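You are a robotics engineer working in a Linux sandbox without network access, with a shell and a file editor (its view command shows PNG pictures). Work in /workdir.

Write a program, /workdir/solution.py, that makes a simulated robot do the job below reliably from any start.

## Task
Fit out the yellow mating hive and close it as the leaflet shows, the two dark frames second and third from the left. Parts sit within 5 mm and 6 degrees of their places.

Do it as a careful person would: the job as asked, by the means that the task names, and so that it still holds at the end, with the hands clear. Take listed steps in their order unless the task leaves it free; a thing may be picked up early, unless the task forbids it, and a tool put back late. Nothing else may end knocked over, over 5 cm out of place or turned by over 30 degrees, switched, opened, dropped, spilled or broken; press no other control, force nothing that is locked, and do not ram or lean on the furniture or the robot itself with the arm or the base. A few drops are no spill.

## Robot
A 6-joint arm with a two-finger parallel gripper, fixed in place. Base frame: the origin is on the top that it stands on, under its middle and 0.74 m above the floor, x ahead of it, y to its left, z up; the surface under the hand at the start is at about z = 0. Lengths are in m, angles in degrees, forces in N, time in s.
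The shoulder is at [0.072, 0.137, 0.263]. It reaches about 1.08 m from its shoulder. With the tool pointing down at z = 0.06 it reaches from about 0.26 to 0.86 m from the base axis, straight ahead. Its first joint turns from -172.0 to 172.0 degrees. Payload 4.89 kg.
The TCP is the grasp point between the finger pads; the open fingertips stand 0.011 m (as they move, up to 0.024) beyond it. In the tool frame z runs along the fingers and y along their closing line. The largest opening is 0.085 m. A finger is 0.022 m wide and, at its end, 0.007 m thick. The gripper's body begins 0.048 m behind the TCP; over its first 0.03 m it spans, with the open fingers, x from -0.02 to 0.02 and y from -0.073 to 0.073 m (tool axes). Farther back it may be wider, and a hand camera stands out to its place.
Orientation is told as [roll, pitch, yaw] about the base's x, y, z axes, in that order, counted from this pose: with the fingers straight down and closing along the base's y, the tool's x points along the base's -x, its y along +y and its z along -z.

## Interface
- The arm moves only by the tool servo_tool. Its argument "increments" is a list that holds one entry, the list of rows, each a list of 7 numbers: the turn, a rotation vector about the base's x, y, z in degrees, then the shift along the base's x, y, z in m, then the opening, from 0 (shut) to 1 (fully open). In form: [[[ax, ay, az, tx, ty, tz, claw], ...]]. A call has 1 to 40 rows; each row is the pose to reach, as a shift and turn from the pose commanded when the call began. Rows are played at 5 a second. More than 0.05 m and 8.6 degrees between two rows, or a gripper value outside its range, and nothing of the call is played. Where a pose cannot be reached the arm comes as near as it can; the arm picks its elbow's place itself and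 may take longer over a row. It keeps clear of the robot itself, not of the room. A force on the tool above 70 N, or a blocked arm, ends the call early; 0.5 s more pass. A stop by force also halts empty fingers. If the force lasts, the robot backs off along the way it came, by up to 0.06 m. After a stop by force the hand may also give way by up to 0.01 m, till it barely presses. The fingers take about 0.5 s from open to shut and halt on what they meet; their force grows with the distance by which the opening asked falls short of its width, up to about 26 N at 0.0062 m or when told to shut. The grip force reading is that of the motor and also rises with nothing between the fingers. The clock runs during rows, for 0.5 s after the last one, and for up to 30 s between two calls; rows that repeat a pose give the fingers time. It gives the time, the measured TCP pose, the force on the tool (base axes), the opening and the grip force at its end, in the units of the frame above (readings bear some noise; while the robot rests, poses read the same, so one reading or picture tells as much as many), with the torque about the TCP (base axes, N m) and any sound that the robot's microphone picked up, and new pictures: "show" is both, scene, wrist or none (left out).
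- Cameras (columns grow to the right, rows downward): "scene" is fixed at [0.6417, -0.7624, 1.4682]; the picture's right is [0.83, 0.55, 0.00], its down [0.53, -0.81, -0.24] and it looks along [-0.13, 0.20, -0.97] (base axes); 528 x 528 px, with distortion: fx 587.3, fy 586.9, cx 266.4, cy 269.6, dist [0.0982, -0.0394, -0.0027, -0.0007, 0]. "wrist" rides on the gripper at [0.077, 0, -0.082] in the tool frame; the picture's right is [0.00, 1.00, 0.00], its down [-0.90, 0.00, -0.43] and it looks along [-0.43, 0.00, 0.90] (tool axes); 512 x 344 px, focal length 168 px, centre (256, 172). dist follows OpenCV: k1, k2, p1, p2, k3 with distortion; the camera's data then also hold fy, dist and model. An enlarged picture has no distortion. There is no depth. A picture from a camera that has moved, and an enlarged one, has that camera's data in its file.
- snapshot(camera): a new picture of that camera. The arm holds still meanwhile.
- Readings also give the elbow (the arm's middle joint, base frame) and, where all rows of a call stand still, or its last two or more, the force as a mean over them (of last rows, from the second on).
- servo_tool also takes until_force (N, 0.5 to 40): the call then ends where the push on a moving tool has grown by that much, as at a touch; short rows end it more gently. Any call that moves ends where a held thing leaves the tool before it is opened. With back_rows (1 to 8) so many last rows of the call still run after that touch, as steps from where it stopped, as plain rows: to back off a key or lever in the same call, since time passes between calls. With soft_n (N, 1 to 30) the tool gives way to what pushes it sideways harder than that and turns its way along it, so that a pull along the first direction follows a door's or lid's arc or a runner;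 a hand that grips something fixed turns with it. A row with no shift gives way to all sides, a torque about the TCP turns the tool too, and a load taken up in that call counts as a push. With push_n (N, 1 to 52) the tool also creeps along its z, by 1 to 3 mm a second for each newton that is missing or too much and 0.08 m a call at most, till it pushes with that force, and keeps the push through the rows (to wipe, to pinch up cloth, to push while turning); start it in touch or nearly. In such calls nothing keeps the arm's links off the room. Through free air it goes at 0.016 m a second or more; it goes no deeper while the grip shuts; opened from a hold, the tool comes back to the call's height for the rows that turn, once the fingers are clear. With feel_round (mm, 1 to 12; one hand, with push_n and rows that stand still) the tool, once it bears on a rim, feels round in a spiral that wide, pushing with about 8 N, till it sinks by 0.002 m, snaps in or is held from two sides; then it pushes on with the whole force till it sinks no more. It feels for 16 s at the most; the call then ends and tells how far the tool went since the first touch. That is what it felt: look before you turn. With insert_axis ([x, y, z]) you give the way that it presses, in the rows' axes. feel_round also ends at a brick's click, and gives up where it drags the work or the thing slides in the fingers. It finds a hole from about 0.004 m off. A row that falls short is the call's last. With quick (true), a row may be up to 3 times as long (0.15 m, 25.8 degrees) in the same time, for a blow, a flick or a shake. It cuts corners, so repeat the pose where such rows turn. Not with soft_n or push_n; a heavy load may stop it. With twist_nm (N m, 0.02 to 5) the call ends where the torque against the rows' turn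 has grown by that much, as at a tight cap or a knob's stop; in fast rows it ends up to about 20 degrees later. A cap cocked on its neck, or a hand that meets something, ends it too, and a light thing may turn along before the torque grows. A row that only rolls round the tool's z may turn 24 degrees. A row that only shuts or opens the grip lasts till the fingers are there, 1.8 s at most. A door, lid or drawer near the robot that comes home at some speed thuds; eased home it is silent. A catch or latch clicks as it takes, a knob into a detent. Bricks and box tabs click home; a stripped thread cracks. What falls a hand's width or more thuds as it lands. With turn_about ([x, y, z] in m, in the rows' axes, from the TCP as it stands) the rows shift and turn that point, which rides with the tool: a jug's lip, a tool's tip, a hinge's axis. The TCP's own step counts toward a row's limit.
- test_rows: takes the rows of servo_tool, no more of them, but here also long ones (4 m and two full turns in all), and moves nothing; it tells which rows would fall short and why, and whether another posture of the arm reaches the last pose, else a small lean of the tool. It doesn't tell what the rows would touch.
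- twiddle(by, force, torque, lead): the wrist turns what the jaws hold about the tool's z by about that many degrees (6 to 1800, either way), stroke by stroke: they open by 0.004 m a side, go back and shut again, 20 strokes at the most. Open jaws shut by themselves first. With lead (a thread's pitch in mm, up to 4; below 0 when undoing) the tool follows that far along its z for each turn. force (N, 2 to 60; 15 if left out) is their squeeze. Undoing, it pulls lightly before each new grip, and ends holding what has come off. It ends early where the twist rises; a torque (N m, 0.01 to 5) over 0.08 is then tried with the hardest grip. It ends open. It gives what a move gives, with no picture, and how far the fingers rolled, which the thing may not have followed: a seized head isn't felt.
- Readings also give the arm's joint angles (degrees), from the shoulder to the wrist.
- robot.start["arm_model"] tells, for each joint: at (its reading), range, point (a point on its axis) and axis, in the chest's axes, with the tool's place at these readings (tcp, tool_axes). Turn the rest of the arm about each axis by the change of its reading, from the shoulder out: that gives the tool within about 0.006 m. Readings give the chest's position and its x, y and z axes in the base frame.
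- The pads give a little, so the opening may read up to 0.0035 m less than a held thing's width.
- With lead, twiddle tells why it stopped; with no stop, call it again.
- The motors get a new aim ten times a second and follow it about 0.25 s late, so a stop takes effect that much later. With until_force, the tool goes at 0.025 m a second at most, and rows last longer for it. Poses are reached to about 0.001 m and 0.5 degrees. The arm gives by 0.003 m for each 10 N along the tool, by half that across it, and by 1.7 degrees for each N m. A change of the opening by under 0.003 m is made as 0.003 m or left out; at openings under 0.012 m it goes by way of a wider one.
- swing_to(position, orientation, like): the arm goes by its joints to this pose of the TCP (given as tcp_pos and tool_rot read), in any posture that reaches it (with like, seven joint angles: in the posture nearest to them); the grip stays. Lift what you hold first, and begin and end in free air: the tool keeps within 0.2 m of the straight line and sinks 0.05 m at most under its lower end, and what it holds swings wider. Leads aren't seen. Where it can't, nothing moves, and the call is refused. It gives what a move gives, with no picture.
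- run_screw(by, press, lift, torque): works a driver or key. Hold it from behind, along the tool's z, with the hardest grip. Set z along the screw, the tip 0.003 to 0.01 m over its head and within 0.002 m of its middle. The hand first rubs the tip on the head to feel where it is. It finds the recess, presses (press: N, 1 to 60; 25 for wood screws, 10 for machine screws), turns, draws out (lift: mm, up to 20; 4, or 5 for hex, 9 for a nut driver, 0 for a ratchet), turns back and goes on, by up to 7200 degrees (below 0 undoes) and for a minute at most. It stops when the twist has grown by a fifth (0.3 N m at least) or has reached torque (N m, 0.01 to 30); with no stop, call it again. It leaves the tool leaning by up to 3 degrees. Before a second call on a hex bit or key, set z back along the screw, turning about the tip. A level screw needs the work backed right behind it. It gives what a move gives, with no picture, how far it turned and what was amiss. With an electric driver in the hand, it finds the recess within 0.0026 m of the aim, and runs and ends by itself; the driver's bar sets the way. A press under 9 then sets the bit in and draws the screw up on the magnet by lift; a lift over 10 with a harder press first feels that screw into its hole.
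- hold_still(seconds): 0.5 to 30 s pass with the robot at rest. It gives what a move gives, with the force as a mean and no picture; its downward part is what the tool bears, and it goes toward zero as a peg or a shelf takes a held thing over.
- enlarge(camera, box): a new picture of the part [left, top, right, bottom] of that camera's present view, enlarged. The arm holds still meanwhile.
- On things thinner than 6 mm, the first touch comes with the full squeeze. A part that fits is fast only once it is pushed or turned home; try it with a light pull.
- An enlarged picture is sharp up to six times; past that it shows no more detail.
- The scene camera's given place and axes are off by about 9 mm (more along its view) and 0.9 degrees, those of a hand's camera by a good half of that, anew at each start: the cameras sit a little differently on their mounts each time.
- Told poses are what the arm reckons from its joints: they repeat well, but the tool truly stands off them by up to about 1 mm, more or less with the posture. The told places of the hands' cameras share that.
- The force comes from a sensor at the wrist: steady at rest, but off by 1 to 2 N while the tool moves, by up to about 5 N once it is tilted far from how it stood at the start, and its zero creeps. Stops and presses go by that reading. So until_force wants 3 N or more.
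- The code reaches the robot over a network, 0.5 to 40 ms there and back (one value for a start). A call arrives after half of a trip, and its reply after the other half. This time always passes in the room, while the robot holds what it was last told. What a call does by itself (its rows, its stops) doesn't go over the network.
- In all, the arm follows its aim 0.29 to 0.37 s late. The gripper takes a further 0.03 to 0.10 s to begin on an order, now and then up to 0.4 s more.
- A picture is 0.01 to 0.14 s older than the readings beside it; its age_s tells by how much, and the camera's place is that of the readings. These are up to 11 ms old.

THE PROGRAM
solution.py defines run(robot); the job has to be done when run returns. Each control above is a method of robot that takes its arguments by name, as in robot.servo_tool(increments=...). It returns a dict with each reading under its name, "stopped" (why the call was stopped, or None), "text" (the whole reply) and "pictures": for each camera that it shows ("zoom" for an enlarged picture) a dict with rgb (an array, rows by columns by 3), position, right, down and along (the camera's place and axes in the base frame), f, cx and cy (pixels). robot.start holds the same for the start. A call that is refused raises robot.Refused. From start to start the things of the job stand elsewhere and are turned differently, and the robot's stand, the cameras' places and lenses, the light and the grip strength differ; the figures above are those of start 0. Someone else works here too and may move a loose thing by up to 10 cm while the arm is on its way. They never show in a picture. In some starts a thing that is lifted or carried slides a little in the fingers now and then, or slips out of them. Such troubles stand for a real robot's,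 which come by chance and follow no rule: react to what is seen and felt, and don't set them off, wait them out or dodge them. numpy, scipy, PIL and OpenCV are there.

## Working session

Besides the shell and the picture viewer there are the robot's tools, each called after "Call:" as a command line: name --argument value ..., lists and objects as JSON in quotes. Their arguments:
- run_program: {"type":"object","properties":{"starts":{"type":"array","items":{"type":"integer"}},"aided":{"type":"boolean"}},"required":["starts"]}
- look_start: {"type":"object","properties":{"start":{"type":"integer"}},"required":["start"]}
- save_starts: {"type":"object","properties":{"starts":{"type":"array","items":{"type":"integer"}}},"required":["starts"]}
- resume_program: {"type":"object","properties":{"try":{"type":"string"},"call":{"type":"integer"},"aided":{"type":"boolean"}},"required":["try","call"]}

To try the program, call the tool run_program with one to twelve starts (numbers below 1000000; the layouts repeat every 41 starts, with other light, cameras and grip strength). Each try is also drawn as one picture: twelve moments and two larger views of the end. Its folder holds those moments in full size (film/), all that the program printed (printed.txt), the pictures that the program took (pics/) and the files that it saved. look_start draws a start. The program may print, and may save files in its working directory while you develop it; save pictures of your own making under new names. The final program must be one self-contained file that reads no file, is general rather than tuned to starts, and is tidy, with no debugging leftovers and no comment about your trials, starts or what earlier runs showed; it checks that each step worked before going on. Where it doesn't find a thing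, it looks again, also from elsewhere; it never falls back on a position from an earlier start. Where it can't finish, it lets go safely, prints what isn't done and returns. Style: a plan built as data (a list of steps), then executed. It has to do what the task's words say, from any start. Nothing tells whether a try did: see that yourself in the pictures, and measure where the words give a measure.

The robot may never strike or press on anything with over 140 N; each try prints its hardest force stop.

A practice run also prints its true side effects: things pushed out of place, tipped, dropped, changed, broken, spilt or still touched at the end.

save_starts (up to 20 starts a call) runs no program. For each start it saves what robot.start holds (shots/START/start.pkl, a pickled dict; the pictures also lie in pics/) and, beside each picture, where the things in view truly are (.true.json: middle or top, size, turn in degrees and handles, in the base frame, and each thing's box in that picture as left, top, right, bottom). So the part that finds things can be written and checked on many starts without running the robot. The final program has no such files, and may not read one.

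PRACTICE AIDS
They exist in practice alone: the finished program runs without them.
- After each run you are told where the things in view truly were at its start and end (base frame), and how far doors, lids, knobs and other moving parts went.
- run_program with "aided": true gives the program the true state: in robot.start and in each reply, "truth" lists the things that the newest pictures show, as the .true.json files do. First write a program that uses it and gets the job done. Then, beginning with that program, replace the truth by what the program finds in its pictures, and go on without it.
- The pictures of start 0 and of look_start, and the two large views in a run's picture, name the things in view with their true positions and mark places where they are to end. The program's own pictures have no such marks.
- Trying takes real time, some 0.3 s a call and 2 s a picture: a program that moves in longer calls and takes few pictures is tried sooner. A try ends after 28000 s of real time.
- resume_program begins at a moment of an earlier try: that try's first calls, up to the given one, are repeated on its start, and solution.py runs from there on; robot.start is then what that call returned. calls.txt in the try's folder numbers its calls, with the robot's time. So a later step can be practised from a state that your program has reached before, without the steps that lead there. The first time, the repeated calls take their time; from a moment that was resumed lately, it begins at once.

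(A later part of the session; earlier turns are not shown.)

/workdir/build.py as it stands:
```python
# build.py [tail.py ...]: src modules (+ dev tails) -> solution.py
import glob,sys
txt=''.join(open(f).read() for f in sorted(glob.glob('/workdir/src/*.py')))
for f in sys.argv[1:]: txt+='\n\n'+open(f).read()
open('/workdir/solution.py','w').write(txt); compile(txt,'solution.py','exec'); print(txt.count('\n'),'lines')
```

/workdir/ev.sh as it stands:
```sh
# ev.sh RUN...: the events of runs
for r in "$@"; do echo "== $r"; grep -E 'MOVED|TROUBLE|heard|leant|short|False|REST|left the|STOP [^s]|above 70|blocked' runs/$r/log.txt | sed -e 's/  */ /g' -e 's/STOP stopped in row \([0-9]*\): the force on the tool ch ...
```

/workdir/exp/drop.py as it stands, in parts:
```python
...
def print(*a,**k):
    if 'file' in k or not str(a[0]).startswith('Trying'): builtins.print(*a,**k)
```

Call:
run_program --starts '[26,53,61,3,1,2,57,60]' --aided true

```text
start 26: the program ran to its end; ended at 811 s after 325 calls; force stops 0; side effects: none; picture: runs/035_start26/film.png
truly, at the start (base frame, m): mating hive body middle [0.639, -0.044, 0.059], turned -47.0 degrees; pale wax frame middle [0.253, -0.275, 0.06], turned 45.0 degrees; dark comb frame middle [0.379, -0.147, 0.06], turned 45.0 degrees; dark comb frame middle [0.285, -0.243, 0.06], turned 45.0 degrees; pale wax frame middle [0.348, -0.179, 0.06], turned 45.0 degrees; pale wax frame middle [0.411, -0.115, 0.06], turned 45.0 degrees; bee candy block middle [0.767, 0.248, 0.053], turned -46.0 degrees; bee candy block middle [0.819, 0.16, 0.053], turned -98.0 degrees; entrance slide middle [0.894, 0.225, 0.032], turned 44.0 degrees; hive feeder middle [0.732, 0.169, 0.056], turned 44.0 degrees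; queen excluder middle [0.316, -0.211, 0.057], turned 45.0 degrees; crown board middle [0.911, 0.093, 0.019], turned 42.0 degrees; queen cage middle [0.831, 0.276, 0.037], turned 107.0 degrees; feed hole cork middle [0.747, 0.337, 0.011], turned -134.0 degrees; hive roof middle [0.456, -0.318, 0.039], turned 45.0 degrees; mating hive leaflet middle [0.304, 0.287, 0.133], turned 38.0 degrees
truly, at the end (base frame, m): mating hive body middle [0.639, -0.044, 0.059], turned -47.0 degrees; pale wax frame middle [0.65, -0.027, 0.068], turned 133.0 degrees; dark comb frame middle [0.607, 0.018, 0.068], turned 133.0 degrees; dark comb frame middle [0.629, -0.005, 0.068], turned 133.0 degrees; pale wax frame middle [0.671, -0.051, 0.068], turned 133.0 degrees; pale wax frame middle [0.586, 0.039, 0.068], turned 133.0 degrees; entrance slide middle [0.572, -0.059, 0.038], turned -47.0 degrees; queen excluder middle [0.692, -0.072, 0.065], turned 133.0 degrees; crown board middle [0.652, -0.032, 0.124], turned -47.0 degrees; queen cage middle [0.618, 0.003, 0.106], turned 35.0 degrees; feed hole cork middle [0.714, -0.098, 0.124], turned 175.0 degrees; hive roof middle [0.652, -0.032, 0.131], turned 133.0 degrees
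ALL DONE
calls 325 pics 112 robot s 811 real s 968

start 53: the program ran to its end; ended at 842 s after 344 calls; force stops 0; side effects: none; picture: runs/035_start53/film.png
truly, at the start (base frame, m): mating hive body middle [0.605, -0.009, 0.059], turned -58.0 degrees; pale wax frame middle [0.257, -0.281, 0.06], turned 45.0 degrees; dark comb frame middle [0.384, -0.153, 0.06], turned 45.0 degrees; dark comb frame middle [0.288, -0.249, 0.06], turned 45.0 degrees; pale wax frame middle [0.352, -0.185, 0.06], turned 45.0 degrees; pale wax frame middle [0.416, -0.122, 0.06], turned 45.0 degrees; bee candy block middle [0.756, 0.116, 0.053], turned 163.0 degrees; bee candy block middle [0.787, 0.246, 0.053], turned -19.0 degrees; entrance slide middle [0.827, 0.168, 0.014], turned 30.0 degrees; hive feeder middle [0.688, 0.177, 0.056], turned 40.0 degrees; queen excluder middle [0.32, -0.217, 0.057], turned 45.0 degrees; crown board middle [0.89, 0.108, 0.019], turned 40.0 degrees; queen cage middle [0.836, 0.268, 0.037], turned -99.0 degrees; feed hole cork middle [0.846, 0.341, 0.019], turned -4.0 degrees; hive roof middle [0.443, -0.378, 0.038], turned 51.0 degrees; mating hive leaflet middle [0.346, 0.309, 0.133], turned 40.0 degrees
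truly, at the end (base frame, m): mating hive body middle [0.605, -0.009, 0.059], turned -58.0 degrees; pale wax frame middle [0.636, -0.022, 0.068], turned 122.0 degrees; dark comb frame middle [0.586, 0.057, 0.068], turned 122.0 degrees; dark comb frame middle [0.604, 0.032, 0.068], turned 122.0 degrees; pale wax frame middle [0.619, 0.005, 0.068], turned 122.0 degrees; pale wax frame middle [0.569, 0.083, 0.068], turned 122.0 degrees; entrance slide middle [0.536, -0.011, 0.038], turned -58.0 degrees; queen excluder middle [0.65, -0.048, 0.065], turned 122.0 degrees; crown board middle [0.621, 0.001, 0.124], turned -58.0 degrees; queen cage middle [0.593, 0.045, 0.106], turned -150.0 degrees; feed hole cork middle [0.668, -0.075, 0.124], turned -1.0 degrees; hive roof middle [0.62, -0.001, 0.131], turned 122.0 degrees
ALL DONE
calls 344 pics 118 robot s 842 real s 986

start 61: the program ran to its end; ended at 829 s after 337 calls; force stops 0; side effects: none; picture: runs/035_start61/film.png
truly, at the start (base frame, m): mating hive body middle [0.597, 0.027, 0.059], turned 135.0 degrees; pale wax frame middle [0.249, -0.292, 0.06], turned 44.0 degrees; dark comb frame middle [0.379, -0.167, 0.06], turned 44.0 degrees; dark comb frame middle [0.281, -0.26, 0.06], turned 44.0 degrees; pale wax frame middle [0.346, -0.198, 0.06], turned 44.0 degrees; pale wax frame middle [0.411, -0.136, 0.06], turned 44.0 degrees; bee candy block middle [0.768, 0.285, 0.053], turned 167.0 degrees; bee candy block middle [0.773, 0.093, 0.053], turned -48.0 degrees; entrance slide middle [0.879, 0.212, 0.032], turned 43.0 degrees; hive feeder middle [0.716, 0.159, 0.056], turned 43.0 degrees; queen excluder middle [0.314, -0.229, 0.057], turned 44.0 degrees; crown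 board middle [0.921, 0.101, 0.019], turned 43.0 degrees; queen cage middle [0.832, 0.143, 0.037], turned -163.0 degrees; feed hole cork middle [0.677, 0.356, 0.011], turned 68.0 degrees; hive roof middle [0.4, -0.391, 0.039], turned -129.0 degrees; mating hive leaflet middle [0.287, 0.249, 0.133], turned 52.0 degrees
truly, at the end (base frame, m): mating hive body middle [0.597, 0.026, 0.059], turned 135.0 degrees; entrance slide middle [0.665, 0.043, 0.039], turned 135.0 degrees; hive roof middle [0.585, 0.011, 0.131], turned -45.0 degrees
ALL DONE
calls 337 pics 114 robot s 829 real s 1001

start 3: the program ran to its end; ended at 954 s after 395 calls; force stops 0; side effects: none; picture: runs/035_start3/film.png
truly, at the start (base frame, m): mating hive body middle [0.514, -0.021, 0.059], turned 48.0 degrees; pale wax frame middle [0.227, -0.327, 0.06], turned 45.0 degrees; dark comb frame middle [0.353, -0.199, 0.06], turned 45.0 degrees; dark comb frame middle [0.259, -0.295, 0.06], turned 45.0 degrees; pale wax frame middle [0.322, -0.231, 0.06], turned 45.0 degrees; pale wax frame middle [0.385, -0.167, 0.06], turned 45.0 degrees; bee candy block middle [0.665, 0.219, 0.053], turned -159.0 degrees; bee candy block middle [0.79, 0.132, 0.053], turned -122.0 degrees; entrance slide middle [0.714, 0.275, 0.013], turned 87.0 degrees; hive feeder middle [0.712, 0.077, 0.056], turned 155.0 degrees; queen excluder middle [0.29, -0.263, 0.057], turned 45.0 degrees; crown board middle [0.879, 0.076, 0.019], turned 45.0 degrees; queen cage middle [0.799, 0.234, 0.037], turned -180.0 degrees; feed hole cork middle [0.747, 0.396, 0.011], turned 171.0 degrees; hive roof middle [0.426, -0.388, 0.039], turned -144.0 degrees; mating hive leaflet middle [0.299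, 0.295, 0.133], turned 44.0 degrees
truly, at the end (base frame, m): mating hive body middle [0.514, -0.02, 0.059], turned 48.0 degrees; entrance slide middle [0.535, -0.085, 0.038], turned 48.0 degrees; hive roof middle [0.502, -0.008, 0.131], turned -132.0 degrees
Trying again: the arm was stopped on its way (stopped in row 4: the held thing left the tool; the commanded pose is now the measured one).
ALL DONE
calls 395 pics 133 robot s 954 real s 1120

start 1: the program ran to its end; ended at 962 s after 378 calls; force stops 0; side effects: none; picture: runs/035_start1/film.png
truly, at the start (base frame, m): mating hive body middle [0.592, -0.002, 0.059], turned -82.0 degrees; pale wax frame middle [0.251, -0.289, 0.06], turned 47.0 degrees; dark comb frame middle [0.374, -0.158, 0.06], turned 47.0 degrees; dark comb frame middle [0.282, -0.256, 0.06], turned 47.0 degrees; pale wax frame middle [0.343, -0.191, 0.06], turned 47.0 degrees; pale wax frame middle [0.405, -0.126, 0.06], turned 47.0 degrees; bee candy block middle [0.814, 0.178, 0.053], turned 145.0 degrees; bee candy block middle [0.784, 0.087, 0.053], turned -168.0 degrees; entrance slide middle [0.864, 0.203, 0.017], turned -115.0 degrees; hive feeder middle [0.734, 0.164, 0.056], turned 47.0 degrees; queen excluder middle [0.313, -0.224, 0.057], turned 47.0 degrees; crown board middle [0.943, 0.118, 0.019], turned 47.0 degrees; queen cage middle [0.803, 0.33, 0.037], turned 139.0 degrees; feed hole cork middle [0.661, 0.255, 0.011], turned -138.0 degrees; hive roof middle [0.413, -0.393, 0.039], turned -142.0 degrees; mating hive leaflet middle [0.295, 0.257, 0.133], turned 49.0 degrees
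truly, at the end (base frame, m): mating hive body middle [0.593, -0.003, 0.059], turned -82.0 degrees; entrance slide middle [0.529, 0.023, 0.039], turned -82.0 degrees; hive roof middle [0.611, 0.001, 0.131], turned -82.0 degrees
ALL DONE
calls 378 pics 125 robot s 962 real s 1172

start 2: the program ran to its end; ended at 930 s after 388 calls; force stops 0; side effects: none; picture: runs/035_start2/film.png
truly, at the start (base frame, m): mating hive body middle [0.674, -0.031, 0.059], turned 31.0 degrees; pale wax frame middle [0.292, -0.245, 0.06], turned 45.0 degrees; dark comb frame middle [0.419, -0.118, 0.06], turned 45.0 degrees; dark comb frame middle [0.324, -0.214, 0.06], turned 45.0 degrees; pale wax frame middle [0.387, -0.15, 0.06], turned 45.0 degrees; pale wax frame middle [0.451, -0.086, 0.06], turned 45.0 degrees; bee candy block middle [0.813, 0.242, 0.053], turned 176.0 degrees; bee candy block middle [0.861, 0.202, 0.053], turned 110.0 degrees; entrance slide middle [0.903, 0.256, 0.032], turned 45.0 degrees; hive feeder middle [0.742, 0.198, 0.056], turned 45.0 degrees; queen excluder middle [0.356, -0.182, 0.057], turned 45.0 degrees; crown board middle [0.95, 0.146, 0.019], turned 45.0 degrees; queen cage middle [0.754, 0.267, 0.037], turned 82.0 degrees; feed hole cork middle [0.684, 0.365, 0.011], turned -84.0 degrees; hive roof middle [0.498, -0.305, 0.039], turned -131.0 degrees; mating hive leaflet middle [0.305, 0.262, 0.133], turned 39.0 degrees
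truly, at the end (base frame, m): mating hive body middle [0.675, -0.03, 0.059], turned 31.0 degrees; entrance slide middle [0.674, -0.099, 0.038], turned 31.0 degrees; hive roof middle [0.667, -0.014, 0.131], turned -149.0 degrees
Trying again: the crown board did not come up.
Trying again: the arm was stopped on its way (stopped in row 8: the held thing left the tool; the commanded pose is now the measured one).
ALL DONE
calls 388 pics 132 robot s 930 real s 1078

start 57: the program ran to its end; ended at 955 s after 385 calls; force stops 0; side effects: none; picture: runs/035_start57/film.png
truly, at the start (base frame, m): mating hive body middle [0.529, 0.099, 0.059], turned -136.0 degrees; pale wax frame middle [0.247, -0.214, 0.06], turned 46.0 degrees; dark comb frame middle [0.371, -0.084, 0.06], turned 46.0 degrees; dark comb frame middle [0.278, -0.181, 0.06], turned 46.0 degrees; pale wax frame middle [0.34, -0.116, 0.06], turned 46.0 degrees; pale wax frame middle [0.402, -0.051, 0.06], turned 46.0 degrees; bee candy block middle [0.847, 0.337, 0.053], turned -166.0 degrees; bee candy block middle [0.792, 0.174, 0.053], turned -132.0 degrees; entrance slide middle [0.818, 0.221, 0.014], turned -40.0 degrees; hive feeder middle [0.69, 0.267, 0.056], turned 39.0 degrees; queen excluder middle [0.309, -0.149, 0.057], turned 46.0 degrees; crown board middle [0.923, 0.177, 0.019], turned 46.0 degrees; queen cage middle [0.79, 0.354, 0.039], turned 46.0 degrees; feed hole cork middle [0.765, 0.432, 0.011], turned 136.0 degrees; hive roof middle [0.451, -0.253, 0.039], turned 46.0 degrees; mating hive leaflet middle [0.297, 0.359, 0.133], turned 42.0 degrees
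truly, at the end (base frame, m): mating hive body middle [0.529, 0.099, 0.059], turned -136.0 degrees; pale wax frame middle [0.545, 0.089, 0.068], turned -136.0 degrees; dark comb frame middle [0.59, 0.132, 0.068], turned 44.0 degrees; dark comb frame middle [0.567, 0.111, 0.068], turned -136.0 degrees; pale wax frame middle [0.522, 0.067, 0.068], turned 44.0 degrees; pale wax frame middle [0.612, 0.152, 0.068], turned 44.0 degrees; queen excluder middle [0.501, 0.046, 0.065], turned -136.0 degrees; crown board middle [0.543, 0.086, 0.124], turned -136.0 degrees; queen cage middle [0.579, 0.12, 0.106], turned 76.0 degrees; feed hole cork middle [0.477, 0.023, 0.124], turned 108.0 degrees; hive roof middle [0.542, 0.084, 0.131], turned 44.0 degrees
Trying again: the excluder did not come up.
Trying again: the roof has moved.
ALL DONE
calls 385 pics 131 robot s 955 real s 1127

start 60: the program ran to its end; ended at 980 s after 399 calls; force stops 0; side effects: none; picture: runs/035_start60/film.png
truly, at the start (base frame, m): mating hive body middle [0.588, -0.096, 0.059], turned 153.0 degrees; pale wax frame middle [0.222, -0.315, 0.06], turned 46.0 degrees; dark comb frame middle [0.348, -0.186, 0.06], turned 46.0 degrees; dark comb frame middle [0.254, -0.283, 0.06], turned 46.0 degrees; pale wax frame middle [0.317, -0.218, 0.06], turned 46.0 degrees; pale wax frame middle [0.38, -0.154, 0.06], turned 46.0 degrees; bee candy block middle [0.8, 0.129, 0.053], turned 56.0 degrees; bee candy block middle [0.81, 0.248, 0.053], turned -5.0 degrees; entrance slide middle [0.712, 0.229, 0.014], turned 117.0 degrees; hive feeder middle [0.645, 0.168, 0.056], turned -139.0 degrees; queen excluder middle [0.285, -0.251, 0.057], turned 46.0 degrees; crown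 board middle [0.879, 0.076, 0.019], turned 45.0 degrees; queen cage middle [0.783, 0.202, 0.037], turned -154.0 degrees; feed hole cork middle [0.644, 0.314, 0.011], turned -167.0 degrees; hive roof middle [0.468, -0.362, 0.038], turned 46.0 degrees; feeder board middle [0.81, 0.145, 0.027], turned 45.0 degrees
truly, at the end (base frame, m): mating hive body middle [0.587, -0.097, 0.059], turned 153.0 degrees; entrance slide middle [0.646, -0.06, 0.038], turned 153.0 degrees; hive roof middle [0.579, -0.115, 0.131], turned 153.0 degrees
Trying again: the arm was stopped on its way (stopped in row 4: the held thing left the tool; the commanded pose is now the measured one).
Trying again: the feeder did not come up.
ALL DONE
calls 399 pics 138 robot s 980 real s 1144
```

```bash
cd /workdir && cat t29.py && python t29.py $(ls runs | grep ^035) && N=12 bash ev.sh $(ls runs | grep ^035)
```

```text
from dv import *
for run in sys.argv[1:]:
    L=runlog(run)[0]; tr=L[-1]['truth']; H=tpose(tr['hive'][0]); print(run)
    for n,ts in tr.items():
        for t in ts:
            p=apply(inverse(H),t['centre'])*1e3
            if abs(p[0])<140 and abs(p[1])<110 and n!='hive': print('  ',n,p.round(1),'yaw %.0f'%((t['yaw']-tr['hive'][0]['yaw']+90)%180-90),'tilt',t['tilt'],'n',t['n'])
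035_start1
   pale frame [27.7 -1.5 67.9] yaw 0 tilt 0 n 377
   pale frame [-4.7 -2.  67.9] yaw 0 tilt 0 n 377
   pale frame [-96.5  -1.2  67.9] yaw 0 tilt 0 n 377
   pale frame [ 27.7  -1.5 169.9] yaw -1 tilt 0 n 282
   dark frame [-66.2  -1.4  67.9] yaw 0 tilt 0 n 377
   dark frame [-35.8  -0.6  67.9] yaw 0 tilt 0 n 377
   dark frame [-34.   -1.9 168.9] yaw 0 tilt 1 n 229
   candy block [90.  25.1 62.9] yaw 0 tilt 0 n 377
   candy block [ 90.3 -30.5  62.9] yaw 0 tilt 0 n 377
   candy block [ 86.6  22.6 179.9] yaw 0 tilt 4 n 169
   entrance slide [-34.7 -78.6  38.9] yaw 0 tilt 3 n 377
   feeder [89.3 -1.1 61.9] yaw 0 tilt 0 n 377
   excluder [57.1 -0.6 64.9] yaw 0 tilt 0 n 377
   crown board [ -0.5  -0.6 123.9] yaw 0 tilt 0 n 377
   queen cage [-51.   -0.5 105.9] yaw -14 tilt 0 n 377
   cork [ 88.3  -0.9 123.9] yaw 65 tilt 0 n 377
   roof [ -1.5  -0.4 130.9] yaw 0 tilt 0 n 377
035_start2
   pale frame [26.6  0.2 67.9] yaw 0 tilt 0 n 387
   pale frame [-4.8  0.4 67.9] yaw 0 tilt 0 n 387
   pale frame [-97.6   1.3  67.9] yaw -1 tilt 0 n 387
   pale frame [ 26.6   0.2 166.9] yaw 0 tilt 0 n 251
   dark frame [-67.    1.7  67.9] yaw 0 tilt 0 n 387
   dark frame [-35.3   0.1  67.9] yaw 0 tilt 0 n 387
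   dark frame [-35.3   0.1 167.9] yaw 0 tilt 1 n 192
   candy block [ 89.5 -27.1  62.9] yaw 0 tilt 0 n 387
   candy block [89.9 24.  62.9] yaw -1 tilt 0 n 387
   candy block [ 86.8  24.7 177.9] yaw 0 tilt 4 n 129
   entrance slide [-36.4 -77.4  37.9] yaw 0 tilt 4 n 387
   feeder [88.8 -1.  61.9] yaw 0 tilt 0 n 387
   excluder [56.3  1.1 64.9] yaw 0 tilt 0 n 387
   crown board [ -0.3   0.1 123.9] yaw 0 tilt 0 n 387
   queen cage [-50.6  -0.1 105.9] yaw 10 tilt 0 n 387
   cork [ 90.7   0.2 123.9] yaw 63 tilt 0 n 387
   roof [  1.4  -1.  130.9] yaw 0 tilt 0 n 387
035_start26
   pale frame [-4.9  0.8 67.9] yaw 0 tilt 0 n 324
   pale frame [26.9 -0.2 67.9] yaw 0 tilt 0 n 324
   pale frame [-96.8  -1.   67.9] yaw 0 tilt 0 n 324
   pale frame [ 26.9   1.2 167.9] yaw 0 tilt 1 n 246
   dark frame [-67.2   0.1  67.9] yaw 0 tilt 0 n 324
   dark frame [-35.3   0.5  67.9] yaw 0 tilt 0 n 324
   dark frame [-33.9   0.5 167.9] yaw 0 tilt 0 n 191
   candy block [ 92.3 -26.9  62.9] yaw 1 tilt 0 n 324
   candy block [91.8 25.4 62.9] yaw 0 tilt 0 n 324
   candy block [ 86.9  26.  179.9] yaw 0 tilt 3 n 128
   entrance slide [-34.7 -78.   37.9] yaw 0 tilt 3 n 324
   feeder [89.9 -0.1 61.9] yaw 0 tilt 0 n 324
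   excluder [56.6  0.9 64.9] yaw 0 tilt 0 n 324
   crown board [  0.1  -1.1 123.9] yaw 0 tilt 0 n 324
   queen cage [-48.7  -2.1 105.9] yaw 82 tilt 0 n 324
   cork [ 90.6  -0.8 123.9] yaw 42 tilt 0 n 324
   roof [  0.1  -1.1 130.9] yaw 0 tilt 0 n 324
035_start3
   pale frame [27.9 -0.4 67.9] yaw 0 tilt 0 n 394
   pale frame [-4.7 -0.1 67.9] yaw 0 tilt 0 n 394
   pale frame [-96.7   0.4  67.9] yaw 0 tilt 0 n 394
   pale frame [ 27.9  -0.4 167.9] yaw 0 tilt 1 n 296
   dark frame [-66.3  -0.5  67.9] yaw 0 tilt 0 n 394
   dark frame [-35.1   0.7  67.9] yaw 0 tilt 0 n 394
   dark frame [-33.7   0.7 168.9] yaw 0 tilt 0 n 239
   candy block [90.1 24.6 62.9] yaw 0 tilt 0 n 394
   candy block [ 90.2 -26.4  62.9] yaw 0 tilt 0 n 394
   candy block [ 86.6  25.5 178.9] yaw -1 tilt 4 n 176
   entrance slide [-34.3 -77.9  37.9] yaw 0 tilt 4 n 394
   feeder [90.2 -0.9 61.9] yaw 0 tilt 0 n 394
   excluder [57.6 -0.6 64.9] yaw 0 tilt 0 n 394
   crown board [  0.3   0.3 123.9] yaw 0 tilt 0 n 394
   queen cage [-49.3   0.1 105.9] yaw 60 tilt 0 n 394
   cork [ 90.9  -0.2 123.9] yaw -46 tilt 0 n 394
   roof [  0.9  -1.9 130.9] yaw 0 tilt 0 n 394
035_start53
   pale frame [27.5  0.6 67.9] yaw 0 tilt 0 n 343
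   pale frame [-4.5  0.5 67.9] yaw 0 tilt 0 n 343
   pale frame [-97.1  -0.6  67.9] yaw 0 tilt 0 n 343
   pale frame [ 28.8   0.9 167.9] yaw 0 tilt 0 n 265
   dark frame [-66.    0.1  67.9] yaw 0 tilt 0 n 343
   dark frame [-35.3   2.1  67.9] yaw 0 tilt 0 n 343
   dark frame [-33.6   1.  167.9] yaw 0 tilt 0 n 210
   candy block [88.8 27.1 62.9] yaw 0 tilt 0 n 343
   candy block [ 89.  -27.3  62.9] yaw 1 tilt 0 n 343
   candy block [ 86.4  25.1 178.9] yaw 1 tilt 3 n 148
   entrance slide [-34.9 -78.4  37.9] yaw 0 tilt 3 n 343
   feeder [88.5  0.2 61.9] yaw 0 tilt 0 n 343
   excluder [56.9 -1.3 64.9] yaw 0 tilt 0 n 343
   crown board [ -0.    0.1 123.9] yaw 0 tilt 0 n 343
   queen cage [-52.2  -0.4 105.9] yaw 88 tilt 0 n 343
   cork [ 89.4  -0.3 123.9] yaw 57 tilt 0 n 343
   roof [  1.2  -1.8 130.9] yaw 0 tilt 0 n 343
035_start57
   pale frame [-4.6 -0.5 67.9] yaw 0 tilt 0 n 383
   pale frame [27.3 -0.6 67.9] yaw 0 tilt 0 n 383
   pale frame [-96.5   0.7  67.9] yaw 0 tilt 0 n 383
   pale frame [ 27.2   0.8 166.9] yaw 0 tilt 1 n 291
   dark frame [-66.8  -0.2  67.9] yaw 0 tilt 0 n 383
   dark frame [-35.7  -1.   67.9] yaw 0 tilt 0 n 383
   dark frame [-33.6   1.1 164.9] yaw 0 tilt 1 n 233
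   candy block [90.5 25.9 62.9] yaw 0 tilt 0 n 383
   candy block [ 89.9 -26.4  62.9] yaw 0 tilt 0 n 383
   candy block [ 86.9  26.6 178.9] yaw 0 tilt 4 n 134
   entrance slide [-35.  -78.1  38.9] yaw 0 tilt 1 n 383
   feeder [90.2 -0.3 61.9] yaw 0 tilt 0 n 383
   excluder [57.  -0.1 64.9] yaw 0 tilt 0 n 383
   crown board [ -1.    0.3 123.9] yaw 0 tilt 0 n 383
   queen cage [-50.6   0.8 105.9] yaw 32 tilt 0 n 383
   cork [ 90.2  -0.3 123.9] yaw 64 tilt 0 n 383
   roof [  1.1   1.  130.9] yaw 0 tilt 0 n 383
035_start60
   pale frame [-96.8   1.5  67.9] yaw 0 tilt 0 n 398
   pale frame [27.1  0.6 67.9] yaw 0 tilt 0 n 398
   pale frame [-4.2  0.4 67.9] yaw 0 tilt 0 n 398
   pale frame [ 27.6  -0.3 165.9] yaw 0 tilt 0 n 304
   dark frame [-35.9   1.1  67.9] yaw 0 tilt 0 n 398
   dark frame [-65.9   0.4  67.9] yaw 0 tilt 0 n 398
   dark frame [-33.7   1.1 167.9] yaw 0 tilt 0 n 250
   candy block [ 91.7 -27.   62.9] yaw 0 tilt 0 n 398
   candy block [91.8 25.7 62.9] yaw 0 tilt 0 n 398
   candy block [ 86.4  25.2 178.9] yaw 0 tilt 4 n 189
   entrance slide [-35.8 -78.6  37.9] yaw 0 tilt 3 n 398
   feeder [90.2  0.2 61.9] yaw 0 tilt 0 n 398
   excluder [56.7 -0.  64.9] yaw 0 tilt 0 n 398
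   crown board [  0.8  -0.5 123.9] yaw 0 tilt 0 n 398
   queen cage [-49.3   1.  105.9] yaw 17 tilt 0 n 398
   cork [ 91.1   0.7 123.9] yaw 34 tilt 0 n 398
   roof [ -1.    0.9 130.9] yaw 0 tilt 0 n 398
035_start61
   pale frame [-4.9  0.3 67.9] yaw 0 tilt 0 n 336
   pale frame [-97.6   1.   67.9] yaw 0 tilt 0 n 336
   pale frame [26.9 -0.4 67.9] yaw 0 tilt 0 n 336
   pale frame [ 26.2   0.3 167.9] yaw 0 tilt 0 n 238
   dark frame [-35.4   1.   67.9] yaw 0 tilt 0 n 336
   dark frame [-67.2   0.3  67.9] yaw 0 tilt 0 n 336
   dark frame [-34.6   1.7 169.9] yaw 0 tilt 1 n 184
   candy block [89.8 24.3 62.9] yaw 0 tilt 0 n 336
   candy block [ 89.8 -30.8  62.9] yaw 0 tilt 0 n 336
   candy block [ 89.1  22.2 177.9] yaw 0 tilt 3 n 124
   entrance slide [-36.1 -78.9  38.9] yaw 0 tilt 3 n 336
   feeder [89.8 -1.1 61.9] yaw -1 tilt 0 n 336
   excluder [56.6  1.  64.9] yaw 0 tilt 0 n 336
   crown board [ -0.7   0.3 123.9] yaw 0 tilt 0 n 336
   queen cage [-51.6   0.3 105.9] yaw 37 tilt 0 n 336
   cork [ 89.8   0.3 123.9] yaw 74 tilt 0 n 336
   roof [ -2.1   0.3 130.9] yaw 0 tilt 0 n 336
== 035_start1
 36 92 239 MOVED leaflet [14 35 0] yaw 49.0 29.0 tilt 0 since 26
 66 166 371 transfer entrance slide to None REST cost 3.4 lean 20,18 width 50.0 open 64.0 rise 110 drop 0 grip [-0.0 14.2 32.4] 39s
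 85 244 426 transfer entrance slide to hive REST cost 2.9 lean 43,9 width 15.0 open 29.0 rise 30 drop 0 grip [-0.0 -14.2 64.4] 4s
 374 953 1166 MOVED leaflet [-16 -35 0] yaw 29.0 49.0 tilt 0 since 364
== 035_start2
 31 83 222 MOVED leaflet [17 26 0] yaw 39.0 27.0 tilt 0 since 21
 267 656 764 servo 8 [0 0 30] {'until_force': 12} z 65.9 F [0.8 0.1 0.1] w 0.0 g 24 STOP stopped in row 6: the held thing left the tool
 267 656 764 TROUBLE the crown board did not come up
 321 776 915 servo 22 [-134 -306 93] z 223.6 F [0.2 0.0 -0.2] w 0.0 g 24 STOP stopped in row 8: the held thing left the tool heard: thud
 321 776 915 TROUBLE the arm was stopped on its way (stopped in row 8: the held thing left the tool)
 384 922 1072 MOVED leaflet [-18 -26 0] yaw 27.0 39.0 tilt 0 since 373
== 035_start26
 32 90 223 MOVED leaflet [1 15 0] yaw 38.0 30.0 tilt 0 since 22
== 035_start3
 18 28 182 recognise excluder [0, 1, 2, 3, 4, 5, 6, 7] False q [0.52 0.53 0.24 0.10] None 4s
 18 28 188 recognise excluder [0, 1, 2, 3, 4, 5, 6, 7] False q [0.52 0.53 0.24 0.15] None 5s
 32 89 233 MOVED leaflet [-38 47 0] yaw 44.0 41.0 tilt 0 since 22
 64 171 338 transfer entrance slide to hive REST cost 3.4 lean 9,45 width 50.0 open 64.0 rise 60 drop 0 grip [-0.0 9.8 59.2] 4s
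 133 332 466 servo 16 [-215 -95 96] z 208.1 F [0.0 0.1 -0.6] w 0.0 g 30 STOP stopped in row 4: the held thing left the tool
 133 332 466 TROUBLE the arm was stopped on its way (stopped in row 4: the held thing left the tool)
 391 944 1114 MOVED leaflet [37 -47 0] yaw 41.0 44.0 tilt 0 since 380
 110 280 424 load feeder [38, 39] q [0.23 0.74] moved [-0.3 0.5 9.6] [-0.0 -0.1 0.0] err[0.1 -0.2 -0.2] dyaw -0.1 tilt 0.6/1.0
 370 893 1066 load roof [126, 127] q [0.60 0.63] moved [0.1 0.8 5.0] [-0.0 -0.0 0.0] err[-1.2 -0.2 -0.4] dyaw -0.4 tilt 0.3/0.0
== 035_start53
 62 153 303 transfer entrance slide to hive REST cost 3.1 lean 23,30 width 50.0 open 64.0 rise 30 drop 0 grip [-0.0 6.2 61.9] 4s
== 035_start57
 50 122 261 transfer entrance slide to hive REST cost 4.0 lean 6,59 width 50.0 open 74.0 rise 110 drop 0 grip [-0.0 9.9 54.1] 2s
 158 395 504 servo 27 [0 0 110] {'until_force': 12} z 213.8 F [0.1 0.2 -0.5] w 0.0 g 18 STOP stopped in row 23: the held thing left the tool
 158 395 504 TROUBLE the excluder did not come up
 357 889 1062 TROUBLE the roof has moved
== 035_start60
 17 29 182 recognise excluder [0, 1, 2, 3, 4, 5, 6, 7] False q [0.46 0.45 0.13 0.13] None 3s
 17 29 187 recognise excluder [0, 1, 2, 3, 4, 5, 6, 7] False q [0.45 0.45 0.38 0.33] None 5s
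 31 89 231 MOVED leaflet [-48 38 0] yaw 43.0 39.0 tilt 0 since 21
 60 156 311 transfer entrance slide to hive REST cost 3.3 lean 9,45 width 50.0 open 74.0 rise 60 drop 0 grip [-0.0 9.8 59.2] 10s
 103 265 400 servo 20 [-146 -241 95] z 195.8 F [0.3 0.2 0.0] w 0.0 g 25 STOP stopped in row 4: the held thing left the tool
 103 265 400 TROUBLE the arm was stopped on its way (stopped in row 4: the held thing left the tool)
 126 314 438 servo 8 [0 0 30] {'until_force': 12} z 135.7 F [0.3 1.1 0.0] w 0.0 g 25 STOP stopped in row 8: the held thing left the tool
 126 314 438 TROUBLE the feeder did not come up
 395 972 1139 MOVED leaflet [49 -37 0] yaw 39.0 44.0 tilt 0 since 385
 375 925 1084 load roof [131, 132] q [0.60 0.64] moved [-0.0 -0.2 5.5] [-0.0 -0.1 -0.1] err[-0.8 0.1 -1.1] dyaw 0.2 tilt 0.3/0.0
== 035_start61
 31 87 225 MOVED leaflet [31 39 0] yaw 52.0 28.0 tilt 0 since 21
 333 820 994 MOVED leaflet [-30 -41 0] yaw 28.0 52.0 tilt 0 since 323
```

```bash
cd /workdir && python build.py && awk 'length>120{print FILENAME":"FNR": "length}' src/*.py | wc -l && awk 'length>120{print FILENAME":"FNR": "$0}' src/*.py | sed 's/^src\///' && python - <<'E'
import ast,re
t=open('/workdir/solution.py').read(); m=ast.parse(t)
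names=set()
for n in ast.walk(m):
    if isinstance(n,(ast.FunctionDef,ast.ClassDef)): names.add(n.name)
for n in m.body:
    if isinstance(n,ast.Assign):
        for x in ast.walk(n.targets[0]):
            if isinstance(x,ast.Name): names.add(x.id)
    if isinstance(n,(ast.Import,ast.ImportFrom)):
        for a in n.names: names.add(a.asname or a.name)
print([n for n in names if len(re.findall(r'\b'+n+r'\b',t))<2])
E
python -m pyflakes solution.py; python -m pycodestyle --version; python -m black --version
```

```text
1943 lines
30
b_geom.py:146:     return Shape([(colour, apply(pose, corners * MM) / MM) for shape, pose in bodies for colour, corners in shape.parts])
d_shapes.py:69: UPPER_LIMB = Shape([drum("white", [(120, -490), (120, 65)], 0, 138, 8), box("black", (-60, 60), (0, 205), (-485, -365))])
d_shapes.py:79:                     box("wax", (-3, 3), (-43, 43), (6, 76))] + [box("pale", (-6, 6), ys, (6, 76)) for ys in both(43, 49)])
d_shapes.py:109:                 (14, [(half + 29, tip - 48), (half + 16, tip - 52), (30, -92), (66 + half / 6, -92), (66 + half / 6, -70)])):
d_shapes.py:119: OPEN_PADS = Shape([prism(colour, "y", ys, PAD_FACE) for colour, span in (("black", (42.65, 43.9)), ("blue", (43.9, 50.1)))
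e_sight.py:112:         chance = view.camera.chances(seen, colours[:, [side]].clip(0) + (colours[:, [side]] < 0) * colours[:, [1 - side]])
f_search.py:22:         surface.append(np.column_stack([apply(eye, grid[hit]) - reach[hit, None] * eye[:3, 2], shape.colours[face[hit]]]))
f_search.py:59:             for image, (i, j) in zip(layers, np.round(apply(turn("z", yaw), points)[:, :2] / cell).astype(int) + margin):
f_search.py:61:         peaks = np.argwhere((scores == maximum_filter(scores, (7, 9, 9), mode=("wrap", "nearest", "nearest"))) & (scores > 0.06))
g_arm.py:124:         return all(self.gap_to_shoulder(round(base)) > least for base in np.linspace(start, goal, int(abs(goal - start) / 4) + 2))
g_arm.py:129:         return min([3 * self.gap_to_arm(joints, carried)] + [self.gap_to(shape, tool @ pose) for shape, pose in carried])
g_arm.py:144:                 steps = np.vstack([start, *(np.linspace(a, b, int(np.ceil(np.abs(b - a).max() / 3)) + 1)[1:] for a, b in legs)])
h_bench.py:117:                     options.append((0.8 * far + 3 * hidden + max(0, angle_between(tool_pose(joints)[:3, 2], (0, 0, -1)) - 30) / 30,
i_things.py:33:     """Grips on the top bar, best where the camera sees the frame's foot; else on the rim, or on a lug if it lies flat."""
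i_things.py:38:     on_lug = [grip._replace(pose=shift(z=(top - 6) * MM) @ turn("y", side) @ grip.pose) for side in (-90, 90) for y in (-63, 63)
i_things.py:72: # `mirrors`: turns that it looks much the same after; `lying`: how it can be laid down; `attitudes`: how it may be found.
i_things.py:103:         self.looks, self.pose, self.home, self.seat, self.spot, self.tried_grips = self.shape, None, None, None, None, []
j_find.py:47:     if any(shape is thing.shape and np.linalg.norm(apply(other, shape.middle) - middle) < 0.012 for shape, other in bodies):
j_find.py:56:     attitudes, floors = kind.attitudes + fallen_attitudes(kind) * fallen, (kind.floor,) + LEDGES * (fallen and span < 0.4)
j_find.py:89:         match = best_of([match] + [judge(bench, thing, match.pose @ mirror, views, 0.004) for mirror in thing.kind.mirrors])
j_find.py:162:     beside = [other for other in bench.loose() if other is not thing and np.linalg.norm(other.middle - thing.middle) < 0.16]
k_choose.py:71:     if not within_reach(bench, room, [tool, backed_off(tool)[-1], lifted[-1]]) or not fits_round(shape, grip, grip.width + 0.003):
k_choose.py:95:         clearance = min(hand_gap(room, grip.width, way), hand_gap(room, grip.width + LET_GO, backed_off(tools[-1])) + 0.002)
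k_choose.py:135:     return np.max([np.zeros(len(sky))] + [1 - shape.cast(apply(inverse(pose), sky), np.tile(-pose[2, :3], (len(sky), 1)))[0]
l_hands.py:33:     if arm.follow(backed_off(tool)[::-4], 0.022, until_force=TOUCH) and np.linalg.norm((arm.pose - tool)[:3, 3]) > 0.003:
m_leaflet.py:47:     grip = min(usable, key=lambda grip: slant_cost(leaflet.pose @ grip.pose) + abs(joints_for(leaflet.pose @ grip.pose)[5]) / 300)
z_main.py:18:     ("put a candy block in the feeder's front half", install, "candy block", "feeder", at(0.5, -26, 4), [(0, 0, 115)], 6, -3.3),
z_main.py:19:     ("put a candy block in the feeder's back half", install, "candy block", "feeder", at(0.5, 26, 4), [(0, 0, 115)], 6, -3.3),
z_main.py:27:     ("lay the crown board on, its big hole over the feeder", install, "crown board", "hive", at(0, 0, LEDGE_Z + 0.7), [(0, 0, 25)]),
z_main.py:29:     ("hang the queen cage in the small hole", install, "queen cage", "crown board", at(SMALL_HOLE_X, 0, -36), [(0, 0, 54)]),
[]
python3.13: No module named pyflakes
python3.13: No module named pycodestyle
python3.13: No module named black
```

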